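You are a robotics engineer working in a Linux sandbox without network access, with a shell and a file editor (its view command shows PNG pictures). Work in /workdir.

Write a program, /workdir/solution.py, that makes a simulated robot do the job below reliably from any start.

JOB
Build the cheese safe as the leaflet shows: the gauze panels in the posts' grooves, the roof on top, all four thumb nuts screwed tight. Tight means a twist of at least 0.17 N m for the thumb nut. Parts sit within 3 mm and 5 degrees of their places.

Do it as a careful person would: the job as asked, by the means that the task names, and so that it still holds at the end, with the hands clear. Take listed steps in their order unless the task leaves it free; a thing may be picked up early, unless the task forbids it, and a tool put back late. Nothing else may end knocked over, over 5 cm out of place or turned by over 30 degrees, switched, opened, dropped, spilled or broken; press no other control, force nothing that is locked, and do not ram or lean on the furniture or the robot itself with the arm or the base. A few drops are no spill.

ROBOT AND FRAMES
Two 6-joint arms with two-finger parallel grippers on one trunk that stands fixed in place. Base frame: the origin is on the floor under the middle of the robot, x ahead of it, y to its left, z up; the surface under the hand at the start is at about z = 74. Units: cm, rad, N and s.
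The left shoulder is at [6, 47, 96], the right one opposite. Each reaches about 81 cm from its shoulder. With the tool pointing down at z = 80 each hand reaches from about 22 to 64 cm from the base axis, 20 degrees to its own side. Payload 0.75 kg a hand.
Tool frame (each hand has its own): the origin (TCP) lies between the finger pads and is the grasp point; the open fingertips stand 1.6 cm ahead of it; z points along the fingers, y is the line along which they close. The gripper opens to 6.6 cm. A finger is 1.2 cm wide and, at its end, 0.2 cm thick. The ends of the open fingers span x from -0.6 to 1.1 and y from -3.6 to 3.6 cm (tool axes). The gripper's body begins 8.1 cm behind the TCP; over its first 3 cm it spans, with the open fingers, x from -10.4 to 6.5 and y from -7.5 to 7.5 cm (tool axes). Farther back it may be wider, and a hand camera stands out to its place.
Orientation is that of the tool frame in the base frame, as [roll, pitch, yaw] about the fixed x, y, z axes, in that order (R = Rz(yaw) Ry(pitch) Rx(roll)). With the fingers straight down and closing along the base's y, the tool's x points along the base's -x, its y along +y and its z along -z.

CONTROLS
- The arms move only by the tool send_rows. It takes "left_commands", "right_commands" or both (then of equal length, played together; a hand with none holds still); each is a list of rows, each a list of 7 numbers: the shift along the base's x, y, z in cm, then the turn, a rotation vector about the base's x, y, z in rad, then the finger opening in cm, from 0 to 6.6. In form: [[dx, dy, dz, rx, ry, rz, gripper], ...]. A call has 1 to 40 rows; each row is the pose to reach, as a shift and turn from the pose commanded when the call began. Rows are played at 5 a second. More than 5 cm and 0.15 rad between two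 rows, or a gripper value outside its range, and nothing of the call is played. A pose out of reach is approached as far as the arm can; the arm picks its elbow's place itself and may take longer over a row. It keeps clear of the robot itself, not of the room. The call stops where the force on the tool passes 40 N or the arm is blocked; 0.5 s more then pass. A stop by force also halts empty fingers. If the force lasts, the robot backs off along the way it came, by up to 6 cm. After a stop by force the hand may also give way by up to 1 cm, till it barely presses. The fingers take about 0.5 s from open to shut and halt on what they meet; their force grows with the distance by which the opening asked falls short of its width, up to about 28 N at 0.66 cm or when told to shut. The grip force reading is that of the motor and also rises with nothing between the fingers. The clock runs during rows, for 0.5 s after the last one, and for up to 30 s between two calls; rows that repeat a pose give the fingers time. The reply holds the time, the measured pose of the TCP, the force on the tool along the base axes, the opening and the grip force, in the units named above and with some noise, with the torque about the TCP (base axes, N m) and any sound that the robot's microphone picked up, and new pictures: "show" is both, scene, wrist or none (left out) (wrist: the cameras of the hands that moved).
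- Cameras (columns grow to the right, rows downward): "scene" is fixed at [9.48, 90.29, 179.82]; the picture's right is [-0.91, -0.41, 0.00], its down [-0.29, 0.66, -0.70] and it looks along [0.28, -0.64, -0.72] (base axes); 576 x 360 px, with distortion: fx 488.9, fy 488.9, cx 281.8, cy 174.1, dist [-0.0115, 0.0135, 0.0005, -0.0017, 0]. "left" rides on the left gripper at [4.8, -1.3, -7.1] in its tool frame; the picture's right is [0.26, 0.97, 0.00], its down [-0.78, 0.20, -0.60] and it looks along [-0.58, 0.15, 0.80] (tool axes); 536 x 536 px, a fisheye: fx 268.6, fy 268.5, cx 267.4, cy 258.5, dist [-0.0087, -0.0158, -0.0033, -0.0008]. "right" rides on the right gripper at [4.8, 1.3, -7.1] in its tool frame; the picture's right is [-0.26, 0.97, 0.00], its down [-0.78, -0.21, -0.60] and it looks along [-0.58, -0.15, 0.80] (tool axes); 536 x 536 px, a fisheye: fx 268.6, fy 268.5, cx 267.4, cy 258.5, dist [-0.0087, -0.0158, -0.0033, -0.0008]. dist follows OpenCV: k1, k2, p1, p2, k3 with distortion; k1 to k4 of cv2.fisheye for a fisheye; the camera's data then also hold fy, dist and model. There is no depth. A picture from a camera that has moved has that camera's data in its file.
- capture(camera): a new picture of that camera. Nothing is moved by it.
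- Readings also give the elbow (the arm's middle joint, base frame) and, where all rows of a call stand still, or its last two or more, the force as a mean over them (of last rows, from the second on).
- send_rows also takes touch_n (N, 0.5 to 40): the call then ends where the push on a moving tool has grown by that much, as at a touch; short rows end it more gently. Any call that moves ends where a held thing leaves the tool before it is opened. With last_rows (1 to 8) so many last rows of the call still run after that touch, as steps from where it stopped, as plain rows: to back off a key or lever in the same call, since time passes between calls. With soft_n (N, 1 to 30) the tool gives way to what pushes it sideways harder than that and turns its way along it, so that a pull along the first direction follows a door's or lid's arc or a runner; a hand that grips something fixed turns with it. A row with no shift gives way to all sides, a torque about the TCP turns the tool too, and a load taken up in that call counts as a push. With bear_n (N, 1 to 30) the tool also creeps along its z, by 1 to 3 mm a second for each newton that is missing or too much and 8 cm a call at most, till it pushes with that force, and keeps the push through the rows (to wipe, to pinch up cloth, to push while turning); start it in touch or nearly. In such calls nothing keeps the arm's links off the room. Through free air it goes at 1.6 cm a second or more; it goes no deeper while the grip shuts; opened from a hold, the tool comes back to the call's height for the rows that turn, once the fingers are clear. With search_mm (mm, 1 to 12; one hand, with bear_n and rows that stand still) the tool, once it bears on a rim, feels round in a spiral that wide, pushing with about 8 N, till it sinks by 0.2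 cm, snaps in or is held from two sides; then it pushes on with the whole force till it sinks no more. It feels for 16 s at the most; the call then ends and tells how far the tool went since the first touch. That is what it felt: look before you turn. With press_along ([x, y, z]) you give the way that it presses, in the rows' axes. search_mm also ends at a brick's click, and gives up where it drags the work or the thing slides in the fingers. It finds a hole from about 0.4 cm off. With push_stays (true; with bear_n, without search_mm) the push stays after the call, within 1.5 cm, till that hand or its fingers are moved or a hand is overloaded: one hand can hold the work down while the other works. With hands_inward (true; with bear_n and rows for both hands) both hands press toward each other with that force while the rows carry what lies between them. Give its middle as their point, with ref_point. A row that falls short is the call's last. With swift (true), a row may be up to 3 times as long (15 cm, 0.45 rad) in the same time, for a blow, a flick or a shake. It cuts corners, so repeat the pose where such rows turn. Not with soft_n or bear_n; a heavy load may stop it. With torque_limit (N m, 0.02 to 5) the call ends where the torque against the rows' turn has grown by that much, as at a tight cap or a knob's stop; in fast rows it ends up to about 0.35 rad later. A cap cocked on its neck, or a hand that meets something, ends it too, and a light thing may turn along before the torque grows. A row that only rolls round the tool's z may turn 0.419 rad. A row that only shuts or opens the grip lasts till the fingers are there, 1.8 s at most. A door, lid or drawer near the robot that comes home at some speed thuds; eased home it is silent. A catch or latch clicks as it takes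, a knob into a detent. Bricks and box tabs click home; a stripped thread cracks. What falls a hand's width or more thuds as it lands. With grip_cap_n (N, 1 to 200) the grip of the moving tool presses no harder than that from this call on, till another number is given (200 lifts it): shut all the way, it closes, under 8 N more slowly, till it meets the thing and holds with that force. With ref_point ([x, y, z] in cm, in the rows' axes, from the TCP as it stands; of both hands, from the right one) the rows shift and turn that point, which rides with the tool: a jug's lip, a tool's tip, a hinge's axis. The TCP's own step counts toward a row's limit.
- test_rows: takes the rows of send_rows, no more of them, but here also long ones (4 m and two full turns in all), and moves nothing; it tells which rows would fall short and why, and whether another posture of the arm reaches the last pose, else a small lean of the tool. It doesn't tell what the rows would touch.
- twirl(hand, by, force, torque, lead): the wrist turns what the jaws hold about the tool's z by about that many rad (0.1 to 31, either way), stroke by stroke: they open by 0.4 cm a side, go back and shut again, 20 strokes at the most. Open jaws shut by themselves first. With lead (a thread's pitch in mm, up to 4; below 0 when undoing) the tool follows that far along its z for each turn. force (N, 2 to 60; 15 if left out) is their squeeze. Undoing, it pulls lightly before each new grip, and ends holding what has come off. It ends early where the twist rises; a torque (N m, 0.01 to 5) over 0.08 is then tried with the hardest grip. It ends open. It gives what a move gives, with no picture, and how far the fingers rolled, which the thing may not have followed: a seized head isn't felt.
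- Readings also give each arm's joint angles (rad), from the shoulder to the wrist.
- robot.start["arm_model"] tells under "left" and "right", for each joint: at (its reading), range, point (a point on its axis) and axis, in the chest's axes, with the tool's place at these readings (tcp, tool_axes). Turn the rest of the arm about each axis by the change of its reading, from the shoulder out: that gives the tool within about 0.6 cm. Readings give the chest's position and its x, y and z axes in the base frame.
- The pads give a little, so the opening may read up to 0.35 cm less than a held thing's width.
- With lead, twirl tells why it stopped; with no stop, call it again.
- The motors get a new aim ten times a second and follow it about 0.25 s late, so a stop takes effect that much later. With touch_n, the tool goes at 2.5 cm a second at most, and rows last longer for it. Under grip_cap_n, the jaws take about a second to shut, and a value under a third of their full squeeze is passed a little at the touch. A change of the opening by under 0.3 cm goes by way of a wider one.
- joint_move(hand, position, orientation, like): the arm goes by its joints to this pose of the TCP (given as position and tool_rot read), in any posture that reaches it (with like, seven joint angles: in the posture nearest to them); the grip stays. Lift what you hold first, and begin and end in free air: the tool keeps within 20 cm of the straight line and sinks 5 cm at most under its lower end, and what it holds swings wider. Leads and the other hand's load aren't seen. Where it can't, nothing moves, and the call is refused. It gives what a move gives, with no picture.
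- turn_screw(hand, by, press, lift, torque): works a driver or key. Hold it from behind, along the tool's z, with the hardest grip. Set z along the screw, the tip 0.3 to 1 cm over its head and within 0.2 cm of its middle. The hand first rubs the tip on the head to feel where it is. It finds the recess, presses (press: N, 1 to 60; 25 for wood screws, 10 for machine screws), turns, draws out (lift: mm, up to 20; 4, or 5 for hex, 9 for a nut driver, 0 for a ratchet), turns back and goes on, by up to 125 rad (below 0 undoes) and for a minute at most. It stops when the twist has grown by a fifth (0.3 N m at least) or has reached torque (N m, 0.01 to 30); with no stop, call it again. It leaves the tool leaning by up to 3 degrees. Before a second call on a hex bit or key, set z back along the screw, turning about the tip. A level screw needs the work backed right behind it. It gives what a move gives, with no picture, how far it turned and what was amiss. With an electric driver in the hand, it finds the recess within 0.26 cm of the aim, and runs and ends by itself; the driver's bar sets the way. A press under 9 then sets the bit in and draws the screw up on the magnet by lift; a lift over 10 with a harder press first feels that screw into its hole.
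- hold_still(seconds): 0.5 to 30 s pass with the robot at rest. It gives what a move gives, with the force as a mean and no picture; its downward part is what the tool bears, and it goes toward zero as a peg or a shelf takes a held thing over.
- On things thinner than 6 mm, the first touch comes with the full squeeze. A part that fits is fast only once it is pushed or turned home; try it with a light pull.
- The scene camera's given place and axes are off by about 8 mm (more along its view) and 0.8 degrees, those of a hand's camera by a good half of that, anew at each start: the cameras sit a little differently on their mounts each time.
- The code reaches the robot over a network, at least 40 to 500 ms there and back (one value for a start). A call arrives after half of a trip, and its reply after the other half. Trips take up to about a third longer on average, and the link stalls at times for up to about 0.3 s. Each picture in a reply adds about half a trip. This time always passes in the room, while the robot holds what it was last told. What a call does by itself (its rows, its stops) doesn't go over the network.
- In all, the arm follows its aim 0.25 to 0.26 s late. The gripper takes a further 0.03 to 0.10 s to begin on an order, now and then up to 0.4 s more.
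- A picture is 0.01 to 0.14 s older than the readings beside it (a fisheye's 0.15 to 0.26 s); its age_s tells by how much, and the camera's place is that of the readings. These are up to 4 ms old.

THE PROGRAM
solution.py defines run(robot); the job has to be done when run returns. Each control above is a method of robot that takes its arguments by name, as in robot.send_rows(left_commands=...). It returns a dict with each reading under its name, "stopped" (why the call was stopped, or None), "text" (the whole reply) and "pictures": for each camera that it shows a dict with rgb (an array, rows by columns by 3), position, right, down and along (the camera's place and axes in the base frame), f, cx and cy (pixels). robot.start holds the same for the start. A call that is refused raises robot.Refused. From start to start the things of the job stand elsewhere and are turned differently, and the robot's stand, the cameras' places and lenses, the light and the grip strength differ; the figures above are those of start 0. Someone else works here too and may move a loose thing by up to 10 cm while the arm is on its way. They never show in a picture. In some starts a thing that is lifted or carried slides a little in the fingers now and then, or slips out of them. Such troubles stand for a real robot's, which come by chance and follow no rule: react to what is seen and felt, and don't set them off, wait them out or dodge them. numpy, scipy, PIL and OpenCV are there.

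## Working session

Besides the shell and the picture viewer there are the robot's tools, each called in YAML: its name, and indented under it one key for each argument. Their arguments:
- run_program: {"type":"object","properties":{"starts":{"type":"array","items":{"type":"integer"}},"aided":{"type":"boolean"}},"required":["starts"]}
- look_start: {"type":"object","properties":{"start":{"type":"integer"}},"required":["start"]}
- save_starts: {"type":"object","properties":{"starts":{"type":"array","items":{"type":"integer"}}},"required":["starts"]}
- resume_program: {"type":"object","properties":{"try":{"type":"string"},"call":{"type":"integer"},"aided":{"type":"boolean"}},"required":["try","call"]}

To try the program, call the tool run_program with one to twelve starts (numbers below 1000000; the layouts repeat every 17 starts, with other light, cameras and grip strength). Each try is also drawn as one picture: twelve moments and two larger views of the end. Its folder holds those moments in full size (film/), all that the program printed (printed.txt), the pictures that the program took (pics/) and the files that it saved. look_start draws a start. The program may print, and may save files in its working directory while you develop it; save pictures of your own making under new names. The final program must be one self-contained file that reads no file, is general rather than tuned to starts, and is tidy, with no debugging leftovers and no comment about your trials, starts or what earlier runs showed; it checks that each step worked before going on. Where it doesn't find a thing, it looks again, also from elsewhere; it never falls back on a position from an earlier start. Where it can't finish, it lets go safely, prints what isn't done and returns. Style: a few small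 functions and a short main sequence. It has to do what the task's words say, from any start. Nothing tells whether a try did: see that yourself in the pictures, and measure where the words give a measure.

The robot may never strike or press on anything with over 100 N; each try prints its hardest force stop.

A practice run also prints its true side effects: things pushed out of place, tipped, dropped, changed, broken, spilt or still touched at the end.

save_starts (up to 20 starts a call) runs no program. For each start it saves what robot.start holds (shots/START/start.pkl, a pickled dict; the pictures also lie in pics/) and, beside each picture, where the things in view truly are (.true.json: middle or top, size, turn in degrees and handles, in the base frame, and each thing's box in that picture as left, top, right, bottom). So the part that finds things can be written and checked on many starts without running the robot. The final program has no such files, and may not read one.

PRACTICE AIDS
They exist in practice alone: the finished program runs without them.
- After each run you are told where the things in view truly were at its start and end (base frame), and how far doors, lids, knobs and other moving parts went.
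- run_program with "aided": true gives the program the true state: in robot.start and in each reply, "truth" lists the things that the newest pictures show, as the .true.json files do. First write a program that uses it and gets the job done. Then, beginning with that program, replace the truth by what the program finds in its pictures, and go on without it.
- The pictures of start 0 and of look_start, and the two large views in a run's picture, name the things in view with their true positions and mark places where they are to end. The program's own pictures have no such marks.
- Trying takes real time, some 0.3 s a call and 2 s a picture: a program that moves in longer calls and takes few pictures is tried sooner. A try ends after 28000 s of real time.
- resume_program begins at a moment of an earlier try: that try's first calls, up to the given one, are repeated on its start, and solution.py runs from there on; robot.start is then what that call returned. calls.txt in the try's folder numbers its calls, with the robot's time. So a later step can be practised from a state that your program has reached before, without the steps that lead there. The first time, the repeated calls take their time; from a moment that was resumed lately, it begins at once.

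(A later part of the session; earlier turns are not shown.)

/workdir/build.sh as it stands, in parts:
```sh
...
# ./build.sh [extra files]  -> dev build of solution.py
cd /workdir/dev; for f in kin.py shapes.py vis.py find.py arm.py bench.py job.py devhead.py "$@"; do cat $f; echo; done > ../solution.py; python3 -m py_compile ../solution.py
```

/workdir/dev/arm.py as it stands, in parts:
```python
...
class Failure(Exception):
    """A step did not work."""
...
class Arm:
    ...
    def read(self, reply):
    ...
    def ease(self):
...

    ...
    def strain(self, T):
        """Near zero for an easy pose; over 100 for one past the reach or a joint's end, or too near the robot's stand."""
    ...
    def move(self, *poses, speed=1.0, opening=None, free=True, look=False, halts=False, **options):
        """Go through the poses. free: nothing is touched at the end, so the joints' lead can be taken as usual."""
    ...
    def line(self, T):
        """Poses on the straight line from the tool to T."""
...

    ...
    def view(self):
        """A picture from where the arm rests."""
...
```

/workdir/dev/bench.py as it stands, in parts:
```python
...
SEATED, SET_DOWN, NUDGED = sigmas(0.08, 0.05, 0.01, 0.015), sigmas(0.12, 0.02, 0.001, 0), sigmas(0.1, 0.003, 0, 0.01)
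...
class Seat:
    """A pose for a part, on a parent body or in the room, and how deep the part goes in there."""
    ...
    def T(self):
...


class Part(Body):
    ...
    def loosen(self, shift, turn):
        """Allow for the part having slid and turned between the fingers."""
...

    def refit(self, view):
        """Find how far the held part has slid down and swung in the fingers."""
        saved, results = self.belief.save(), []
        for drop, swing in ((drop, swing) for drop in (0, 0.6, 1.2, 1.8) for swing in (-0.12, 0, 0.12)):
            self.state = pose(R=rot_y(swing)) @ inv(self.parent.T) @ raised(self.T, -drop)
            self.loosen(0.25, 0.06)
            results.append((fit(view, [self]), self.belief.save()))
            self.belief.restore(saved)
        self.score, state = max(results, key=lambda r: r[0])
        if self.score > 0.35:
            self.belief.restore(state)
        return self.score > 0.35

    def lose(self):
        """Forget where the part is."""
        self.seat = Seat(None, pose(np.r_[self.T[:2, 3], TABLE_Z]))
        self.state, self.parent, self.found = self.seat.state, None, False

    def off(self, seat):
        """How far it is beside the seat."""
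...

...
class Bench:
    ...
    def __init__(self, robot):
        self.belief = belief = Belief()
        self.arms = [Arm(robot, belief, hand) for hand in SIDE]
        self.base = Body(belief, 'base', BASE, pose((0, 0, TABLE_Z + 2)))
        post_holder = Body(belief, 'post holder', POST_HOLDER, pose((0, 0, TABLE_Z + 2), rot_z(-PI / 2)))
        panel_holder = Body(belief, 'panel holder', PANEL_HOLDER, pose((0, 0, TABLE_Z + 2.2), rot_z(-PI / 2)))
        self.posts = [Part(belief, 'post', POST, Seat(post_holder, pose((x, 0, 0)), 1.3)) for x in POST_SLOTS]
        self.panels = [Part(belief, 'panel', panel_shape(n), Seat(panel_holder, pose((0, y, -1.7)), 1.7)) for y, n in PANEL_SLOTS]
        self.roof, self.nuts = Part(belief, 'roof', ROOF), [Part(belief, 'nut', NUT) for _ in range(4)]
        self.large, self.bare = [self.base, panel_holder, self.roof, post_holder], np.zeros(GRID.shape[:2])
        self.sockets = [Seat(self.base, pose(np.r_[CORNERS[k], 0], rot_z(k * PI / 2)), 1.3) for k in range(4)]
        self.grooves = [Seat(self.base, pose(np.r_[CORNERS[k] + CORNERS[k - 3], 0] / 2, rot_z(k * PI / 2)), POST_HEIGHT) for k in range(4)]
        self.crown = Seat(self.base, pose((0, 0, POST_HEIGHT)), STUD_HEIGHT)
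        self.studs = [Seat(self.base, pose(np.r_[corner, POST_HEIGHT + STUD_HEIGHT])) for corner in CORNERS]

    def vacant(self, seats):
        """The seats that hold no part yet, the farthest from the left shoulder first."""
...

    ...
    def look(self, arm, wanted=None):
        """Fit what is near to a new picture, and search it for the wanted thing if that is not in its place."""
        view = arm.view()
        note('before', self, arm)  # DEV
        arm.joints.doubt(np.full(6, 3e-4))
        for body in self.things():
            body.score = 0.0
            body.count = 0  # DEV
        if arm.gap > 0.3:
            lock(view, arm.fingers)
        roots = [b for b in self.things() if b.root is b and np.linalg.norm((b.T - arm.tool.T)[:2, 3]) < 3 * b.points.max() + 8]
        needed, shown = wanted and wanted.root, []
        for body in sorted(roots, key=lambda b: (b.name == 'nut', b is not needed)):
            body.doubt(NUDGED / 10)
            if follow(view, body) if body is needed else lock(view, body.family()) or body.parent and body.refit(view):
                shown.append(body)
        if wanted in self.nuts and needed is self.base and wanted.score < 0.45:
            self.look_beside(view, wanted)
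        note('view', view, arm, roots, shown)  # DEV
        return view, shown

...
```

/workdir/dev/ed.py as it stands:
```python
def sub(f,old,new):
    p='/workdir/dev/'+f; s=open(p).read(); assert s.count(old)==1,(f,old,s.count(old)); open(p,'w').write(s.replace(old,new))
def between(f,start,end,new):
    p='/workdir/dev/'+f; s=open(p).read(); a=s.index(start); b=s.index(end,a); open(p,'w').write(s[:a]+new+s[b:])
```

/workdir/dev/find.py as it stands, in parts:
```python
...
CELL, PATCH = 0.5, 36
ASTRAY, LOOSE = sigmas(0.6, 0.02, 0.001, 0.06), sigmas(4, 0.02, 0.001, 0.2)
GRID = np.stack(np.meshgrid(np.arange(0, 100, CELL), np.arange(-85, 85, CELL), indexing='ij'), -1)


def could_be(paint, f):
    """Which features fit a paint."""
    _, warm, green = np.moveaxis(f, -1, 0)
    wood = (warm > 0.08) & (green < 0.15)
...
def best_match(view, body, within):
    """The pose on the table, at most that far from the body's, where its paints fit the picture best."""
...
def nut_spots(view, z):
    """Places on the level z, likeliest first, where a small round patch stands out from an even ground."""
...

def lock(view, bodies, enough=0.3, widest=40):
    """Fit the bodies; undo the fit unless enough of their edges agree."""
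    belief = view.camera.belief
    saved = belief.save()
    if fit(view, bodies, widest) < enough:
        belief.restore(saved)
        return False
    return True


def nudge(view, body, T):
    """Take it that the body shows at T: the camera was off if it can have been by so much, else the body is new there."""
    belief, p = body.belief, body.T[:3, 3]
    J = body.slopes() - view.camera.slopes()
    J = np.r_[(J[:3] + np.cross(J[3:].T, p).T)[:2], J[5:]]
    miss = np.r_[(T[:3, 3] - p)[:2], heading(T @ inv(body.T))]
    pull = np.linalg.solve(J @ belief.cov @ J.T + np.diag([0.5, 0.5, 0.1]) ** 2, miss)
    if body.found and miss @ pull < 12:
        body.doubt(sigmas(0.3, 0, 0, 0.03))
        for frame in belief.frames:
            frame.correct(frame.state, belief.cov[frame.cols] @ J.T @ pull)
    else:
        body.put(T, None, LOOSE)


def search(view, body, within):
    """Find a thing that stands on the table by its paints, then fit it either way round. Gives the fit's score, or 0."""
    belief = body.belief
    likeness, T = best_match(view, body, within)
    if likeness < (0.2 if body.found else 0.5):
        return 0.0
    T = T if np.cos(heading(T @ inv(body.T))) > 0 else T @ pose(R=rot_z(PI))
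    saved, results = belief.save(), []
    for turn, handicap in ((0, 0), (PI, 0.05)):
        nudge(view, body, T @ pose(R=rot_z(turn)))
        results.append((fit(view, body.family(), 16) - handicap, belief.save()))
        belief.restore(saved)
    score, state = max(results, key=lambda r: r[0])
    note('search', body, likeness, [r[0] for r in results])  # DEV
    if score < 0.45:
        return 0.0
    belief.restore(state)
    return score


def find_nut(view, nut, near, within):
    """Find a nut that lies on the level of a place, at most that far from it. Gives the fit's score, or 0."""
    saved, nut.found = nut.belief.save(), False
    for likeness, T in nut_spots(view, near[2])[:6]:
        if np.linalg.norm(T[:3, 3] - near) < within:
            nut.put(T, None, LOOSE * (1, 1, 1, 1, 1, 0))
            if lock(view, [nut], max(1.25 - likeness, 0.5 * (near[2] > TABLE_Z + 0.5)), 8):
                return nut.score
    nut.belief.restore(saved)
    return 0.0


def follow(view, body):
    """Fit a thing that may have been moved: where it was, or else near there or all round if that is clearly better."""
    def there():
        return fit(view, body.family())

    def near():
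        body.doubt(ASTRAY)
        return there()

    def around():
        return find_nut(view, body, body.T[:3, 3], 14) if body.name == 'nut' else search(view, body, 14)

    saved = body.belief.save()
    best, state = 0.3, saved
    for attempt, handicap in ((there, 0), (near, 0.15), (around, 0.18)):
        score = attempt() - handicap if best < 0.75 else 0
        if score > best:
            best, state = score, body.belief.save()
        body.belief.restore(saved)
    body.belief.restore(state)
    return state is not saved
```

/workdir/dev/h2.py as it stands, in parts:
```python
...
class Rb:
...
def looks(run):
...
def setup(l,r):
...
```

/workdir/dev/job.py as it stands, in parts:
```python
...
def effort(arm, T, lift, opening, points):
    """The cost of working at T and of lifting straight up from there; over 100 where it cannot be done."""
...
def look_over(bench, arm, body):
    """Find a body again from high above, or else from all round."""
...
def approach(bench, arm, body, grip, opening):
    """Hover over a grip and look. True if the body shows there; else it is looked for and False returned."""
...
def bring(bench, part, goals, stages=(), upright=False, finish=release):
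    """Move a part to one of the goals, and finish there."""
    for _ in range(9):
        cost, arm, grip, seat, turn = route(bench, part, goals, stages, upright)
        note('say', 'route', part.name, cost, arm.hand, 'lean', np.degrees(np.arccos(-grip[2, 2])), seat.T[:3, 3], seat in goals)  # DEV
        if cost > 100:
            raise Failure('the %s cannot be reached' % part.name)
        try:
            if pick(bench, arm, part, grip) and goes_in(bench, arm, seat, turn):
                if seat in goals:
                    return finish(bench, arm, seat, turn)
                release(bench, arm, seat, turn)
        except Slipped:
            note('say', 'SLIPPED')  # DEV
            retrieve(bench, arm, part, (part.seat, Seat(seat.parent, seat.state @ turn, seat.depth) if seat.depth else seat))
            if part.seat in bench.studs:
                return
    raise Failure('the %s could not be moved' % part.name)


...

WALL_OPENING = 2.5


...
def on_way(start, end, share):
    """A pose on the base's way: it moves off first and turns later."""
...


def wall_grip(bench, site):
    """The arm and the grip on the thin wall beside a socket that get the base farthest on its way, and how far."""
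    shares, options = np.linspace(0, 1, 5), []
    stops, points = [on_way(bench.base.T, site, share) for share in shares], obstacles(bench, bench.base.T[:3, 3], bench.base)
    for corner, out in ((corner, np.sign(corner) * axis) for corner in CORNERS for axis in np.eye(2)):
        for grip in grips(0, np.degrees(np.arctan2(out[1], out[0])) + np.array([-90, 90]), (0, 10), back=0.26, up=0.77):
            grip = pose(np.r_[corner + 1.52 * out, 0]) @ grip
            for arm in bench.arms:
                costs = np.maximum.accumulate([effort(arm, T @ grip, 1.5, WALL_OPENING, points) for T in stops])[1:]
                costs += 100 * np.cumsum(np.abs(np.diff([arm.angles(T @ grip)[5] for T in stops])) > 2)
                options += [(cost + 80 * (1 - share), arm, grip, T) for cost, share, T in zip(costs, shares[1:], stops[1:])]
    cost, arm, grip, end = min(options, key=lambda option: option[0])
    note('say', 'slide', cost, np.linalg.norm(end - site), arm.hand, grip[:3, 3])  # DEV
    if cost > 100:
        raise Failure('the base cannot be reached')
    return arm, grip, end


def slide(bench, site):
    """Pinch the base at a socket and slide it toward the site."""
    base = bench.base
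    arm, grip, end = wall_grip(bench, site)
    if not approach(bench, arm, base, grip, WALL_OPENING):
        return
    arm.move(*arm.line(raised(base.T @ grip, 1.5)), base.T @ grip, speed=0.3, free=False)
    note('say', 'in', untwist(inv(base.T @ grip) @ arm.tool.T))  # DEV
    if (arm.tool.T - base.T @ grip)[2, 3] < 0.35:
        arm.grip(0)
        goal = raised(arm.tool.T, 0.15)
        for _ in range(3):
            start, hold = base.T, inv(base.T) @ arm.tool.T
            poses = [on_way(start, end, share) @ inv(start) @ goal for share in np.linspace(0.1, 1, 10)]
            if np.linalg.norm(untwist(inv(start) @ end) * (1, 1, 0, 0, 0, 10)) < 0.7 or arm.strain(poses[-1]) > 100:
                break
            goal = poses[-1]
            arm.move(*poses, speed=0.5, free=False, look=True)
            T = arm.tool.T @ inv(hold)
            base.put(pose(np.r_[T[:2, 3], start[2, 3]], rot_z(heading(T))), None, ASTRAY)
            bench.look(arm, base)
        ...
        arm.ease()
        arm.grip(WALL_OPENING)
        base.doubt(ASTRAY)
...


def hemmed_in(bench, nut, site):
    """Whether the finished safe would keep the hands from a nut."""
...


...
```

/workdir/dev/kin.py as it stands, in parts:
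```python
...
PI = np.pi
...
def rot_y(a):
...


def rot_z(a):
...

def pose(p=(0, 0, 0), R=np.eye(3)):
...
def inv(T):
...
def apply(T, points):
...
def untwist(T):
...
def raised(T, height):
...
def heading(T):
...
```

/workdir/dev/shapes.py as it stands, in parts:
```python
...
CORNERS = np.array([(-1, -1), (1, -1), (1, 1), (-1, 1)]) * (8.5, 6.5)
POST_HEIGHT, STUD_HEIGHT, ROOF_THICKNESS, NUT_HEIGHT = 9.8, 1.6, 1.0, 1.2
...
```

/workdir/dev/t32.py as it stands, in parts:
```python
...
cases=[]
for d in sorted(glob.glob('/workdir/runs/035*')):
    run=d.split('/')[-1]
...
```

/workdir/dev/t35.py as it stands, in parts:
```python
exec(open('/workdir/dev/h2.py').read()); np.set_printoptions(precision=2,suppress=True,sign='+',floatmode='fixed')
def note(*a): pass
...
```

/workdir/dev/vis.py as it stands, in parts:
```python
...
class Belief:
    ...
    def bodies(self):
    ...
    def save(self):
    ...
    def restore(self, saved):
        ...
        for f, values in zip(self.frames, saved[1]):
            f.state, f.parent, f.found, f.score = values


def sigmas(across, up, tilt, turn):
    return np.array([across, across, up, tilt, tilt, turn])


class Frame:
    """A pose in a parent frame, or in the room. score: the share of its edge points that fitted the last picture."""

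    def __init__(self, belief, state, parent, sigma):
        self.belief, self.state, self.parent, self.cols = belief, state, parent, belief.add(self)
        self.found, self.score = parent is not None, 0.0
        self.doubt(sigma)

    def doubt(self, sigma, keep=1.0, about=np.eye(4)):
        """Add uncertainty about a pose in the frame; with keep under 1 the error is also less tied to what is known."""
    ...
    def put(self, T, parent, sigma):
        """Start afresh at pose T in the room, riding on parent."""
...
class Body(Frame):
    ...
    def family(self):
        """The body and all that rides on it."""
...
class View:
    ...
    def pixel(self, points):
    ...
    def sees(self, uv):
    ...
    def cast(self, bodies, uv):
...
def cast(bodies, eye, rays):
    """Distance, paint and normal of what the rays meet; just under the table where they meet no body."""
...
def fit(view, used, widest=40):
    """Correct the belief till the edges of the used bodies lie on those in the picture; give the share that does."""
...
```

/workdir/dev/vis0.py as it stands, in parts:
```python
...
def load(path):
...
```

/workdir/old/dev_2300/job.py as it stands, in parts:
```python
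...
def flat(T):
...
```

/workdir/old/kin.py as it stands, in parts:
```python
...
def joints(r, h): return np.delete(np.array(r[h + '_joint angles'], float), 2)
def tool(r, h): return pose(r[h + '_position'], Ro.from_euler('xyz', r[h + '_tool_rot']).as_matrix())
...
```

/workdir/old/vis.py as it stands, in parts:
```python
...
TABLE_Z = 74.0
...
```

```bash
cd /workdir; python3 dev/mont.py runs/035_start120/v179.jpg runs/035_start104/v178.jpg runs/035_start110/v209.jpg runs/035_start102/v184.jpg runs/035_start120/v182.jpg runs/035_start120/v183.jpg -c 3 -s 0.65; grep -A7 "^c178 " runs/035_start104/trace.txt | cut -c1-250 | tail -8
```

```text
c178 t608    true nut [([40.5, 14.0, 88.0], 133.0, 1)] post [([40.6, 14.3, 81.1], 167.0, 1)] roof [([32.2, 7.4, 87.7], -104.0, 0)]
c179 t611 stroke 2.92 tz 0.06 roll 2.833 lead6 -16 gap 2.40 gf 20.00 tool [ 0.08 -0.02  1.53] [8.0, -7.9, 9.1] nut ([40.6, 13.9, 88.0], 69.0) roof [([32.3, 7.4, 87.7], -104.0, 0)]
c181 t615   view l fing 0.89 (base:0.50/115 post:0.35/17 post:0.00/29 post:0.40/10 roof:0.67/261 nut:0.49/45 nut:0.26/33) (post holder:0.99/117) (panel holder:0.46/13)
c181 t615 placed [0.10 -0.07 -0.10|-0 0 -3142] 0.26 33
c181 t615    true nut [([39.9, 13.9, 87.8], -37.0, 24)] post [([40.5, 14.3, 81.0], 166.0, 0)] roof [([32.1, 7.5, 87.7], -103.0, 0)]
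c182 t623   search base 0.28 [0.55 0.3 ]
c182 t623   view l fing 1.00 (roof:1.00/99 nut:0.00/22 nut:0.00/77) (post holder:0.98/122) (panel holder:1.00/49)
c185 t631 stroke 5.85 tz 0.01 roll 2.839 lead6 -11 gap 2.22 gf 19.90 tool [ 0.01 -0.37  1.01] [2.5, -2.5, 1.4] nut ([40.6, 13.8, 88.1], 273.0) roof [([32.1, 7.5, 87.7], -103.0, 0)]
```

View /workdir/pics/m.png

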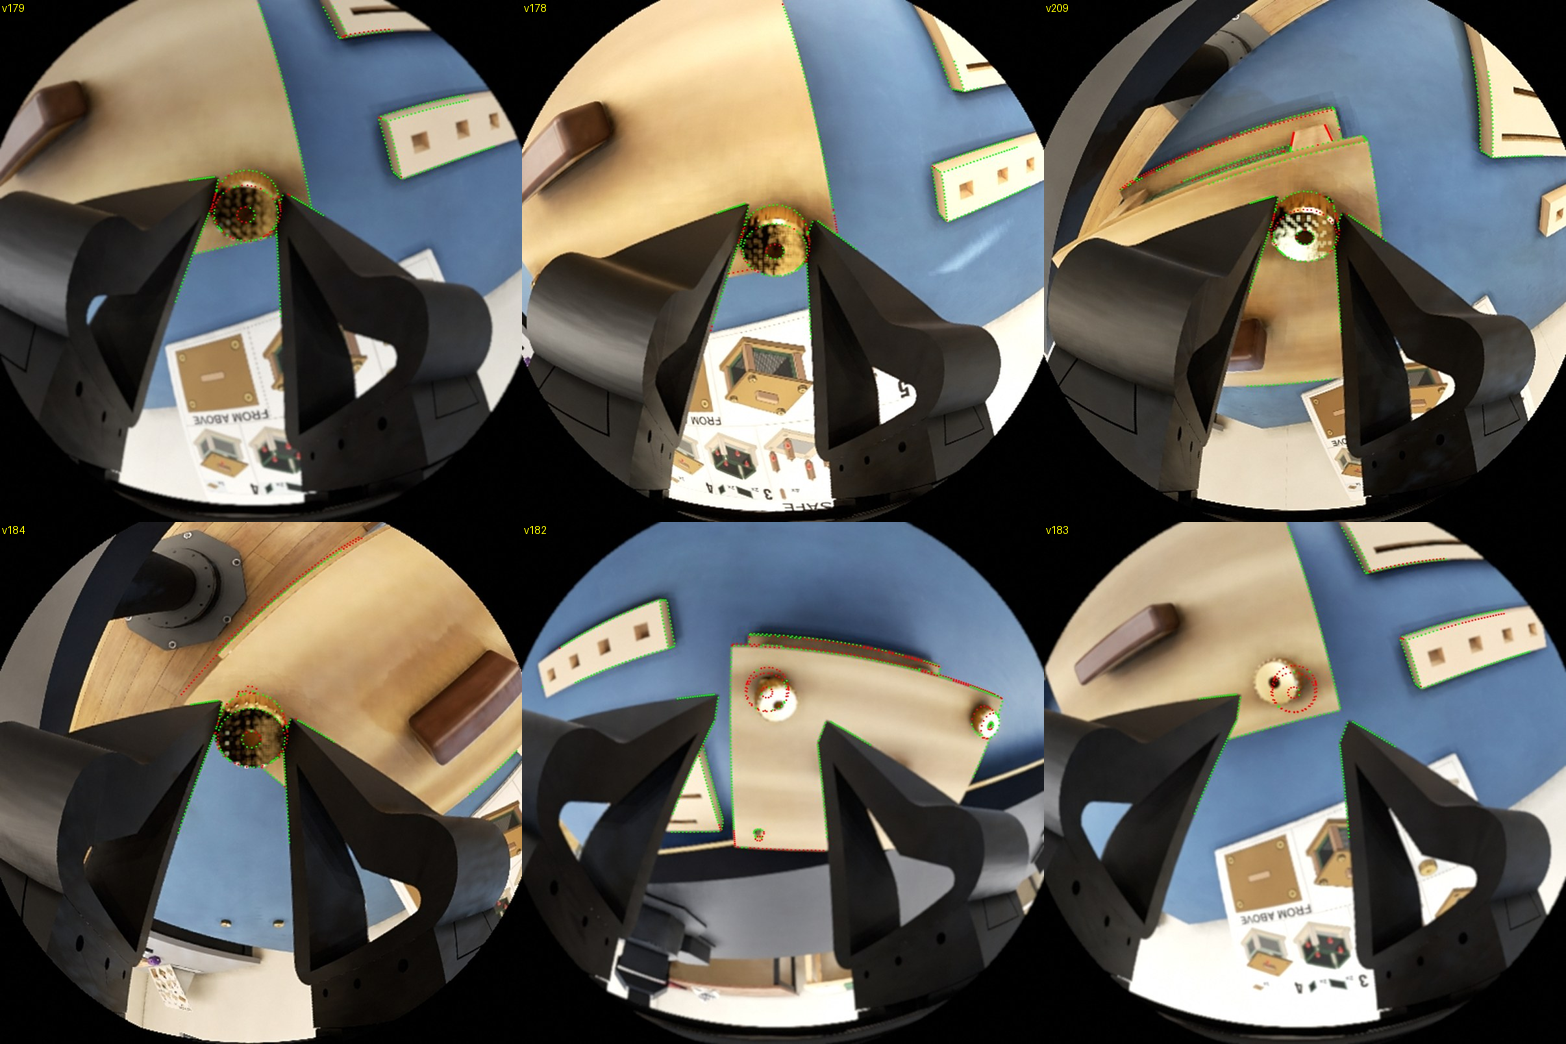

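```bash
cd /workdir; cat > dev/t36.py <<'EOF'
exec(open('/workdir/dev/h2.py').read())
def note(*a): pass
ims=[]
for run in ('035_start120','035_start104','035_start110','035_start72','035_start117'):
    c=[]
    for l,r in looks(run):
        b,arm=setup(l,r)
        if b.roof.parent is not b.base or arm.held: continue
        v=arm.view(); eye=v.camera.T[:3,3]
        for s in b.vacant(b.studs):
            p=s.T[:3,3]-(0,0,.4); uv=v.pixel(p); d=np.linalg.norm(p-eye)
            if v.sees(uv) and v.cast(b.belief.bodies(),uv[None])[0][0]>d-1 and 30<uv.min() and uv.max()<500: c.append((d,l['call'],v.rgb[int(uv[1])-24:int(uv[1])+24,int(uv[0])-24:int(uv[0])+24]))
    for d,call,im in sorted(c,key=lambda x:x[0])[:6]:
        im=cv2.resize(im.astype(np.uint8),None,fx=5,fy=5,interpolation=cv2.INTER_CUBIC); cv2.putText(im,'%s c%d d%.0f'%(run[9:],call,d),(2,14),0,.5,(255,0,0)); ims.append(im)
save(ims,6)
EOF
python3 dev/t36.py
```

```text
(no output)
```

View /workdir/pics/m.png

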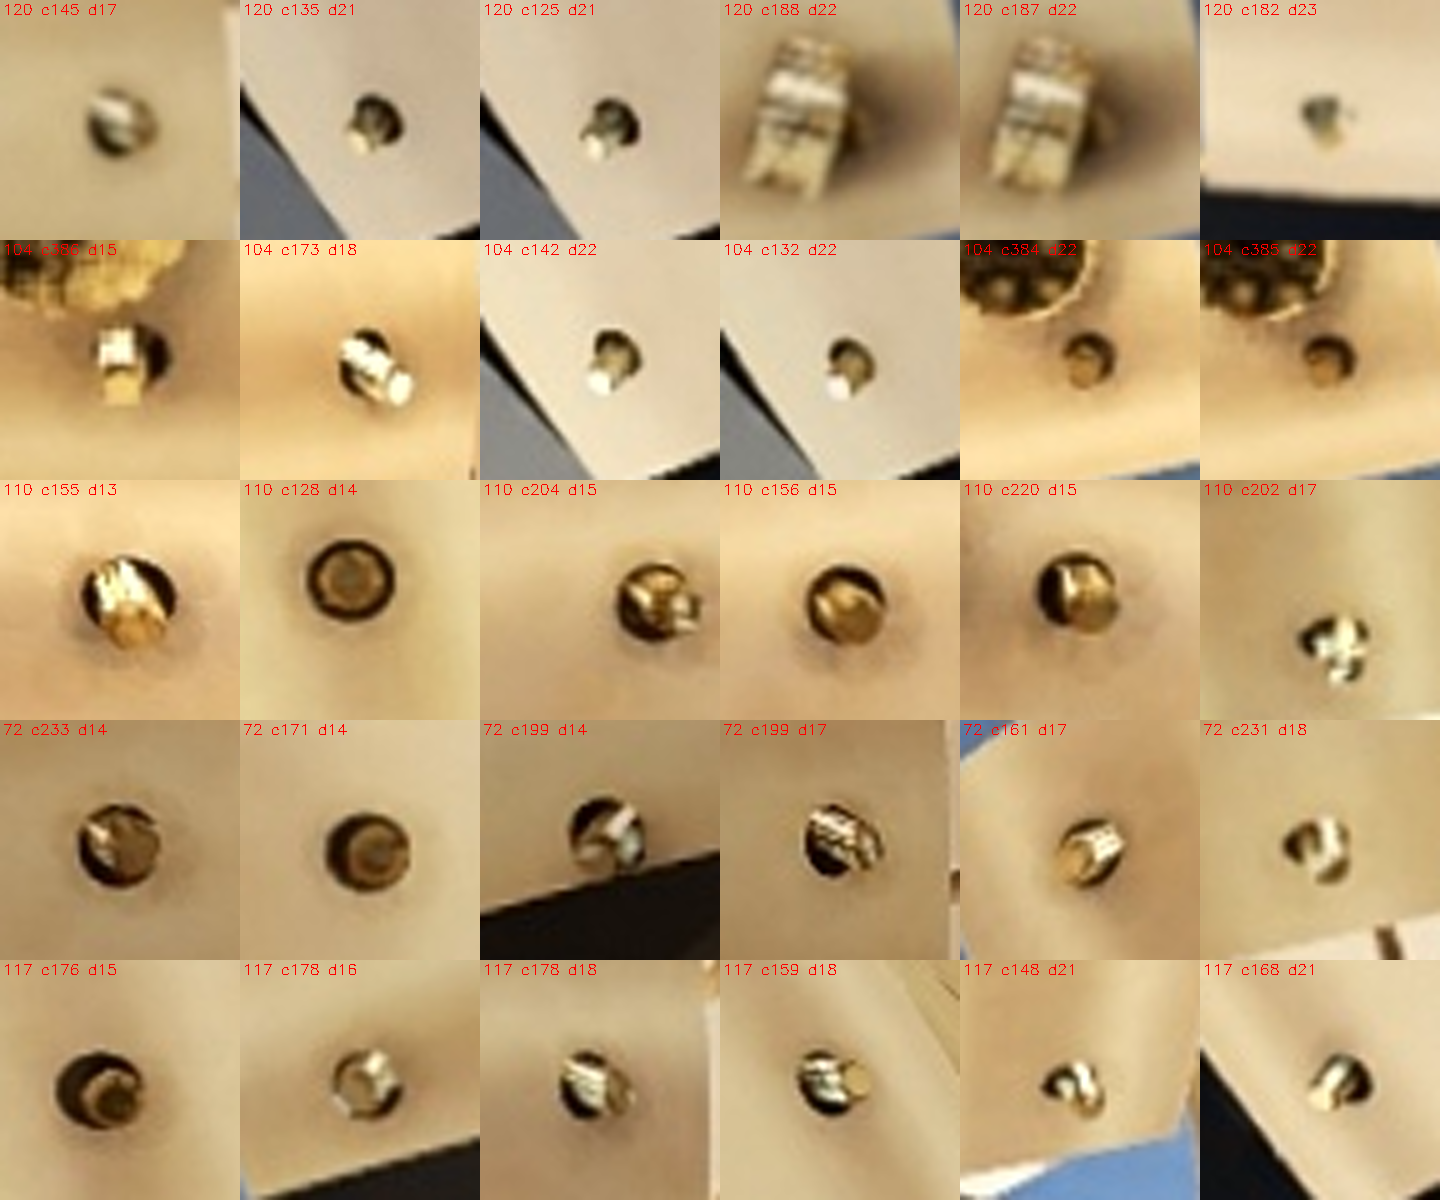

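```bash
cd /workdir; cat > dev/e1.py <<'EOF'
exec(open('/workdir/dev/ed.py').read())
# ---- base slide
sub('job.py', 'WALL_OPENING = 2.5\n', 'WALL_OPENING, WALL_PRIED, DRAG_RADIUS = 2.5, 1.7, 7.3\n')
sub('job.py', '''def wall_grip(bench, site):''', '''def leverage(start, end, place):
    """The torque that a hand at a place on the base needs for a step, as a lever on the base's friction."""
    x, y, *_, angle = untwist(inv(start) @ end)
    return abs(DRAG_RADIUS ** 2 * angle - place[0] * y + place[1] * x) / np.linalg.norm((x, y, DRAG_RADIUS * angle))


def wall_grip(bench, site):''')
sub('job.py', '''            for arm in bench.arms:
                costs = np.maximum.accumulate([effort(arm, T @ grip, 1.5, WALL_OPENING, points) for T in stops])[1:]
''', '''            prying = np.cumsum([max(leverage(a, b, grip[:3, 3]) - 7, 0) ** 2 / 3 for a, b in zip(stops, stops[1:])])
            for arm in bench.arms:
                costs = prying + np.maximum.accumulate([effort(arm, T @ grip, 1.5, WALL_OPENING, points) for T in stops])[1:]
''')
between('job.py', 'def slide(bench, site):', 'def hemmed_in', '''def drag(bench, arm, end):
    """Lead the pinched base to a pose, leg by leg, for as long as it is seen to follow the hand."""
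    def way_left():
        return np.linalg.norm(untwist(inv(base.T) @ end) * (1, 1, 0, 0, 0, 14))

    base, goal = bench.base, raised(arm.tool.T, 0.15)
    for stop in [on_way(base.T, end, share) for share in np.linspace(0, 1, 2 + int(way_left() / 5))[1:]] + [end] * 2:
        start, hold = base.T, inv(base.T) @ arm.tool.T
        poses = [T @ inv(start) @ goal for T in between(start, stop, 4)]
        if way_left() < 0.8 or arm.strain(poses[-1]) > 100 or arm.gap > WALL_PRIED:
            return
        goal = poses[-1]
        arm.move(*poses, speed=0.5, free=False, look=True)
        T = arm.tool.T @ inv(hold)
        base.put(pose(np.r_[T[:2, 3], start[2, 3]], rot_z(heading(T))), None, ASTRAY / 2)
        base.doubt(sigmas(0, 0, 0, 0.07), about=hold)
        if base not in bench.look(arm, base)[1]:
            return
        note('say', 'slid', untwist(inv(stop) @ T), untwist(inv(stop) @ base.T), arm.gap, arm.reply[arm.hand + '_contact_force'])  # DEV


def slide(bench, site):
    """Pinch the base at a socket and slide it toward the site."""
    base = bench.base
    arm, grip, end = wall_grip(bench, site)
    if not approach(bench, arm, base, grip, WALL_OPENING):
        return
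    arm.move(*arm.line(raised(base.T @ grip, 1.5)), base.T @ grip, speed=0.3, free=False)
    note('say', 'in', untwist(inv(base.T @ grip) @ arm.tool.T))  # DEV
    if (arm.tool.T - base.T @ grip)[2, 3] < 0.35:
        arm.grip(0)
        drag(bench, arm, end)
        arm.ease()
        arm.grip(WALL_OPENING)
        base.doubt(ASTRAY)
    arm.move(*arm.line(raised(arm.tool.T, 2)), speed=0.6)
    look_over(bench, arm, base)


''')
sub('job.py', '''    if cost > 100:
        raise Failure('the base cannot be reached')''', '''    if cost > 100:
        raise Failure('the base cannot be reached')''')

# ---- hypotheses
sub('vis.py', '''            f.state, f.parent, f.found, f.score = values
''', '''            f.state, f.parent, f.found, f.score = values

    def keep_best(self, trial, cases, enough):
        """Try each case afresh and keep what the best one leaves, if it scores enough. Gives that score, or 0."""
        saved = kept = self.save()
        best = 0.0
        for case in cases:
            score = trial(*case)
            if score > max(best, enough):
                best, kept = score, self.save()
            self.restore(saved)
        self.restore(kept)
        return best
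''')
between('find.py', 'def lock(', 'def nudge(', '''def lock(view, bodies, enough=0.3):
    """Fit the bodies; undo the fit unless enough of their edges agree."""
    return view.camera.belief.keep_best(fit, [(view, bodies)], enough)


''')
between('find.py', 'def search(', 'def follow(', '''def search(view, body, within):
    """Find a thing that stands on the table by its paints, then fit it either way round. Gives the fit's score, or 0."""
    def trial(turn, handicap):
        nudge(view, body, T @ pose(R=rot_z(turn)))
        return fit(view, body.family(), 16) - handicap

    likeness, T = best_match(view, body, within)
    if likeness < (0.2 if body.found else 0.5):
        return 0.0
    T = T if np.cos(heading(T @ inv(body.T))) > 0 else T @ pose(R=rot_z(PI))
    return body.belief.keep_best(trial, ((0, 0), (PI, 0.1 if body.found else 0)), 0.45)


def find_nut(view, nut, near, within, postures=FLAT):
    """Find a nut on the level of a place, at most that far from it. Gives the fit's score, or 0."""
    def trial(posture, sigma, handicap):
        nut.put(T @ posture, None, np.zeros(6))
        nut.doubt(sigma, about=inv(posture))
        return fit(view, [nut], 8) - handicap

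    found, nut.found = nut.found, False
    spots, nut.found = nut_spots(view, near[2])[:6], found
    for likeness, T in spots:
        enough = max(1.25 - likeness, 0.5 * (near[2] > TABLE_Z + 0.5))
        if np.linalg.norm(T[:3, 3] - near) < within and nut.belief.keep_best(trial, postures, enough):
            return nut.score
    return 0.0


''')
sub('find.py', '''GRID = np.stack(np.meshgrid(np.arange(0, 100, CELL), np.arange(-85, 85, CELL), indexing='ij'), -1)
''', '''GRID = np.stack(np.meshgrid(np.arange(0, 100, CELL), np.arange(-85, 85, CELL), indexing='ij'), -1)
# The ways a nut may lie at a spot, each with its leeway and the handicap for its fit.
FLAT = [(np.eye(4), sigmas(4, 0.02, 0.001, 0), 0)]
ON_RIM = [(pose(R=rot_z(k * PI / 4)) @ pose((-0.6, 0, 1.15), rot_y(PI / 2)), sigmas(4, 0.02, 0.001, 0.3), 0.1) for k in range(4)]
LEANING = [(pose(R=rot_z(k * PI / 3)) @ pose((-0.2, 0, 0.4), rot_y(0.38)), sigmas(4, 0.05, 0.05, 0.4), 0.1) for k in range(6)]
''')
between('bench.py', '''        saved, results = self.belief.save(), []''', '''    def lose(self):''', '''        def trial(drop, swing):
            self.state = pose(R=rot_y(swing)) @ inv(self.parent.T) @ raised(self.T, -drop)
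            self.loosen(0.25, 0.06)
            return fit(view, [self])

        return self.belief.keep_best(trial, [(drop, swing) for drop in (0, 0.6, 1.2, 1.8) for swing in (-0.12, 0, 0.12)], 0.35)

''')
sub('bench.py', '''[Seat(self.base, pose(np.r_[corner, POST_HEIGHT + STUD_HEIGHT])) for corner in CORNERS]''', '''[Seat(self.roof, pose(np.r_[corner, STUD_HEIGHT])) for corner in CORNERS]''')
sub('bench.py', '''        arm.joints.doubt(np.full(6, 3e-4))
''', '''        arm.joints.doubt(np.full(6, 3e-4))
        self.roof.doubt(NUDGED * (self.roof.parent is self.base))
''')
EOF
python3 dev/e1.py; cat > dev/t37.py <<'EOF'
exec(open('/workdir/dev/h2.py').read()); np.set_printoptions(precision=2,suppress=True,floatmode='fixed')
def note(*a): pass
from multiprocessing import Pool
def one(run):
    out=[]
    for l,r in looks(run):
        b,arm=setup(l,r)
        if b.roof.parent is not b.base or arm.held: continue
        for n in b.nuts:
            if n.parent is b.base: n.put(n.T,b.roof,SET_DOWN)
        n=min(b.nuts,key=lambda n:n.off(arm.tool))
        if n.off(arm.tool)>4 or n.seat not in b.studs and n.found: continue
        b.roof.doubt(2*NUDGED); v,_=b.look(arm,b.base); s=min(b.studs,key=n.off); s0=n.score; o0=n.off(s)
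        t=[x['tilt'] for x in r.get('truth') or [] if 'nut' in x['name'] and abs(complex(*x['centre'][:2])-flat(s.T))<3]
        txt='%s c%d h%.0f true%s s0 %.2f off %.2f'%(run[9:],l['call'],arm.tool.T[2,3],t,s0,o0)
        if s0>.55 and t and t[0]<4: out.append(None); continue
        for name,P in (('flat',FLAT),('rim',ON_RIM),('lean',LEANING)):
            S=b.belief.save(); sc=find_nut(v,n,apply(b.roof.T,(0,0,1)),14,P)
            txt+=' | %s %.2f'%(name,sc)+(' off %.2f t%.0f'%(n.off(s),np.degrees(np.arccos(n.T[2,2]))) if sc else ''); b.belief.restore(S)
        out.append(txt)
    return out
with Pool(2) as p: out=sum(p.map(one,[d.split('/')[-1] for d in sorted(glob.glob('/workdir/runs/035*'))]),[])
print(len(out)); print('\n'.join(o for o in out if o))
EOF
time python3 dev/t37.py
```

```text
187
102 c159 h95 true[0] s0 0.55 off 0.18 | flat 0.00 | rim 0.00 | lean 0.00
104 c181 h95 true[24] s0 0.38 off 0.26 | flat 0.00 | rim 0.00 | lean 0.00
104 c182 h94 true[24] s0 0.17 off 0.35 | flat 0.00 | rim 0.00 | lean 0.00
104 c191 h95 true[0] s0 0.19 off 0.10 | flat 0.00 | rim 0.00 | lean 0.00
104 c192 h101 true[0] s0 0.22 off 0.09 | flat 0.00 | rim 0.00 | lean 0.00
104 c354 h95 true[0] s0 0.55 off 0.17 | flat 0.00 | rim 0.00 | lean 0.00
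104 c379 h95 true[0] s0 0.54 off 0.07 | flat 0.00 | rim 0.00 | lean 0.00
104 c380 h94 true[0] s0 0.19 off 0.07 | flat 0.00 | rim 0.00 | lean 0.00
104 c384 h102 true[0] s0 0.00 off 0.14 | flat 0.64 off 2.43 t0 | rim 0.00 | lean 0.73 off 2.20 t22
104 c385 h102 true[0] s0 0.00 off 0.08 | flat 0.68 off 2.44 t0 | rim 0.73 off 2.31 t90 | lean 0.00
104 c394 h95 true[0] s0 0.53 off 0.19 | flat 0.00 | rim 0.00 | lean 0.00
109 c147 h95 true[0] s0 0.36 off 0.05 | flat 0.00 | rim 0.00 | lean 0.00
109 c323 h95 true[0] s0 0.51 off 0.04 | flat 0.00 | rim 0.00 | lean 0.00
110 c212 h95 true[0] s0 0.12 off 0.19 | flat 0.00 | rim 0.00 | lean 0.00
110 c213 h101 true[0] s0 0.21 off 0.19 | flat 0.00 | rim 0.00 | lean 0.00
110 c214 h94 true[0] s0 0.34 off 0.20 | flat 0.00 | rim 0.00 | lean 0.00
110 c218 h102 true[] s0 0.00 off 0.07 | flat 0.70 off 3.01 t0 | rim 0.00 | lean 0.71 off 3.20 t22
110 c219 h102 true[] s0 0.00 off 0.11 | flat 0.77 off 3.00 t0 | rim 0.71 off 3.18 t90 | lean 0.00
114 c179 h101 true[0] s0 0.00 off 21.68 | flat 0.00 | rim 0.00 | lean 0.00
114 c180 h101 true[0] s0 0.00 off 23.08 | flat 0.00 | rim 0.00 | lean 0.00
114 c227 h95 true[0] s0 0.31 off 0.06 | flat 0.00 | rim 0.00 | lean 0.00
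114 c265 h94 true[1] s0 0.48 off 0.11 | flat 0.00 | rim 0.00 | lean 0.00
114 c363 h95 true[0] s0 0.52 off 0.03 | flat 0.00 | rim 0.00 | lean 0.00
117 c236 h95 true[0] s0 0.45 off 0.11 | flat 0.00 | rim 0.00 | lean 0.00
117 c246 h95 true[0] s0 0.32 off 0.12 | flat 0.00 | rim 0.00 | lean 0.00
117 c375 h95 true[0] s0 0.42 off 0.02 | flat 0.00 | rim 0.00 | lean 0.00
120 c153 h95 true[0] s0 0.34 off 0.24 | flat 0.00 | rim 0.00 | lean 0.00
120 c182 h95 true[19] s0 0.27 off 0.23 | flat 0.00 | rim 0.00 | lean 0.00
120 c183 h94 true[19] s0 0.17 off 0.27 | flat 0.00 | rim 0.00 | lean 0.00
120 c187 h102 true[90] s0 0.00 off 0.24 | flat 0.00 | rim 0.00 | lean 0.00
120 c188 h102 true[90] s0 0.00 off 0.11 | flat 0.00 | rim 0.00 | lean 0.00
120 c189 h105 true[90] s0 0.00 off 0.08 | flat 0.00 | rim 0.00 | lean 0.00
71 c218 h95 true[0] s0 0.35 off 0.18 | flat 0.00 | rim 0.00 | lean 0.00
real	1m37.391s
user	2m42.738s
sys	0m2.057s
```

```bash
cd /workdir; cat > dev/t38.py <<'EOF'
exec(open('/workdir/dev/h2.py').read()); np.set_printoptions(precision=2,suppress=True,floatmode='fixed')
def note(*a): pass
want={'104':(181,182,191,192,380),'110':(212,213,214),'120':(182,183,187,189,153),'109':(147,),'114':(227,),'117':(246,236),'71':(218,)}
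if not os.path.exists('/workdir/dev/fallcases.pkl'):
    pickle.dump([(k,l,r) for k in want for l,r in looks('035_start'+k) if l['call'] in want[k]],open('/workdir/dev/fallcases.pkl','wb'))
ims=[]
S1=sigmas(.25,.05,.05,0)
H={'on':[(pose((0,0,-.2)),sigmas(.15,.15,.001,0))],'through':[(pose((0,0,-.6)),SET_DOWN)],
   'lean':[(pose(R=rot_z(k*PI/4))@pose((.63,0,-.21),rot_y(.38)),S1) for k in range(8)],
   'beside':[(pose(R=rot_z(k*PI/6))@pose((1.6,0,-.6)),sigmas(.3,.02,.001,0)) for k in range(12)]}
for run,l,r in pickle.load(open('/workdir/dev/fallcases.pkl','rb')):
    b,arm=setup(l,r)
    for n in b.nuts:
        if n.parent is b.base: n.put(n.T,b.roof,SET_DOWN)
    n=min(b.nuts,key=lambda n:n.off(arm.tool))
    b.roof.doubt(2*NUDGED); v,_=b.look(arm,b.base); s=min(b.studs,key=n.off)
    t=[(np.round(np.array(x['centre'])-s.T[:3,3],1),x['tilt']) for x in r.get('truth') or [] if 'nut' in x['name'] and abs(complex(*x['centre'][:2])-flat(s.T))<3]
    txt='%s c%d true%s s0 %.2f'%(run,l['call'],t[0],n.score)
    def trial(P,sg):
        n.put(s.T@P,b.roof,sg); return fit(v,[n],8)
    for name in H:
        S=b.belief.save(); sc=b.belief.keep_best(trial,H[name],0)
        txt+=' | %s %.2f %s t%.0f'%(name,sc,np.round(apply(n.T,(0,0,.6))-s.T[:3,3],1)[:2],np.degrees(np.arccos(n.T[2,2]))); b.belief.restore(S)
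    print(txt.replace('array',''))
    uv=v.pixel(s.T[:3,3]).astype(int); im=cv2.resize(v.rgb[uv[1]-56:uv[1]+72,uv[0]-64:uv[0]+64].astype(np.uint8),None,fx=2,fy=2,interpolation=cv2.INTER_CUBIC); cv2.putText(im,'%s c%d'%(run,l['call']),(2,14),0,.5,(255,0,0)); ims.append(im)
save(ims,6)
EOF
time python3 dev/t38.py
```

```text
104 c181 true(([ 0.00, -0.50,  0.40]), 24) s0 0.38 | on 0.39 [-0.10 -0.20] t1 | through 0.34 [-0.10 -0.10] t1 | lean 0.67 [-0.40 -0.40] t21 | beside 0.28 [-1.40 -0.40] t1
104 c182 true(([-0.10, -0.40,  0.40]), 24) s0 0.17 | on 0.24 [0.10 0.00] t1 | through 0.33 [0.10 0.10] t1 | lean 0.79 [-0.50 -0.40] t20 | beside 0.27 [1.40 0.70] t1
104 c191 true(([-0.90, -0.20,  0.00]), 0) s0 0.19 | on 0.28 [-0.10 -0.00] t1 | through 0.23 [ 0.00 -0.10] t1 | lean 0.55 [-1.00 -0.30] t21 | beside 0.78 [-1.30 -0.20] t1
104 c192 true(([-0.90, -0.20,  0.00]), 0) s0 0.22 | on 0.22 [-0.00  0.00] t1 | through 0.23 [0.10 0.00] t1 | lean 0.66 [-1.00 -0.20] t21 | beside 0.71 [-1.30 -0.30] t1
104 c380 true(([-1.20, -0.00,  0.00]), 0) s0 0.19 | on 0.20 [0.20 0.00] t1 | through 0.20 [-0.10  0.10] t1 | lean 0.58 [-1.10  0.00] t21 | beside 0.75 [-1.60 -0.00] t1
110 c212 true(([-0.80, -1.70, -0.10]), 0) s0 0.12 | on 0.12 [-0.10 -0.10] t0 | through 0.16 [ 0.00 -0.00] t0 | lean 0.45 [-0.40 -1.30] t22 | beside 0.59 [-0.50 -1.50] t0
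110 c213 true(([-0.70, -1.70, -0.10]), 0) s0 0.21 | on 0.18 [-0.10  0.10] t0 | through 0.20 [ 0.00 -0.00] t0 | lean 0.59 [-0.40 -1.30] t23 | beside 0.76 [-0.40 -1.50] t0
110 c214 true(([-0.80, -1.70, -0.10]), 0) s0 0.34 | on 0.28 [ 0.00 -0.00] t0 | through 0.24 [-0.00 -0.00] t0 | lean 0.46 [-0.60 -1.00] t22 | beside 0.74 [-0.60 -1.50] t0
120 c153 true(([ 0.10, -0.00,  0.40]), 0) s0 0.34 | on 0.65 [-0.00  0.10] t0 | through 0.53 [-0.10  0.10] t0 | lean 0.47 [-0.40  0.40] t21 | beside 0.28 [ 0.30 -1.20] t0
120 c182 true(([-0.90, -0.50,  0.30]), 19) s0 0.27 | on 0.21 [-0.10 -0.20] t0 | through 0.21 [0.00 0.00] t0 | lean 0.56 [-0.90 -0.40] t21 | beside 0.42 [-1.10 -0.20] t0
120 c183 true(([-0.90, -0.50,  0.30]), 19) s0 0.17 | on 0.23 [-0.20 -0.20] t0 | through 0.13 [-0.10 -0.10] t0 | lean 0.67 [-0.90 -0.40] t22 | beside 0.47 [-1.00 -0.50] t0
120 c187 true(([-0.80, -0.40,  0.60]), 90) s0 0.00 | on 0.37 [-0.10  0.00] t0 | through 0.37 [-0.10 -0.00] t0 | lean 0.39 [0.10 1.00] t22 | beside 0.42 [0.40 1.10] t0
120 c189 true(([-0.80, -0.40,  0.60]), 90) s0 0.00 | on 0.32 [-0.00  0.00] t0 | through 0.38 [0.00 0.00] t0 | lean 0.56 [-0.70 -0.40] t21 | beside 0.45 [-1.00 -1.00] t0
109 c147 true(([-0.50,  0.90,  0.50]), 0) s0 0.36 | on 0.72 [ 0.10 -0.10] t0 | through 0.83 [-0.00 -0.10] t0 | lean 0.40 [1.20 0.30] t22 | beside 0.39 [ 1.40 -0.20] t0
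114 c227 true(([ 0.10, -0.10,  0.50]), 0) s0 0.31 | on 0.70 [ 0.10 -0.10] t0 | through 0.72 [-0.00 -0.00] t0 | lean 0.29 [-0.50 -0.70] t21 | beside 0.37 [ 1.50 -0.50] t0
117 c236 true(([0.40, 0.30, 0.50]), 0) s0 0.45 | on 0.67 [ 0.10 -0.20] t0 | through 0.81 [-0.10 -0.10] t0 | lean 0.33 [-0.60 -0.40] t21 | beside 0.37 [ 1.30 -0.50] t0
117 c246 true(([0.30, 0.20, 0.30]), 0) s0 0.32 | on 0.66 [ 0.10 -0.20] t0 | through 0.69 [ 0.00 -0.10] t0 | lean 0.38 [ 0.10 -0.30] t21 | beside 0.30 [0.30 1.20] t0
71 c218 true(([-0.10,  0.20,  0.30]), 0) s0 0.35 | on 0.68 [0.20 0.00] t0 | through 0.71 [0.10 0.10] t0 | lean 0.32 [0.90 0.60] t22 | beside 0.43 [1.00 0.70] t0
real	0m39.279s
user	0m38.624s
sys	0m0.141s
```

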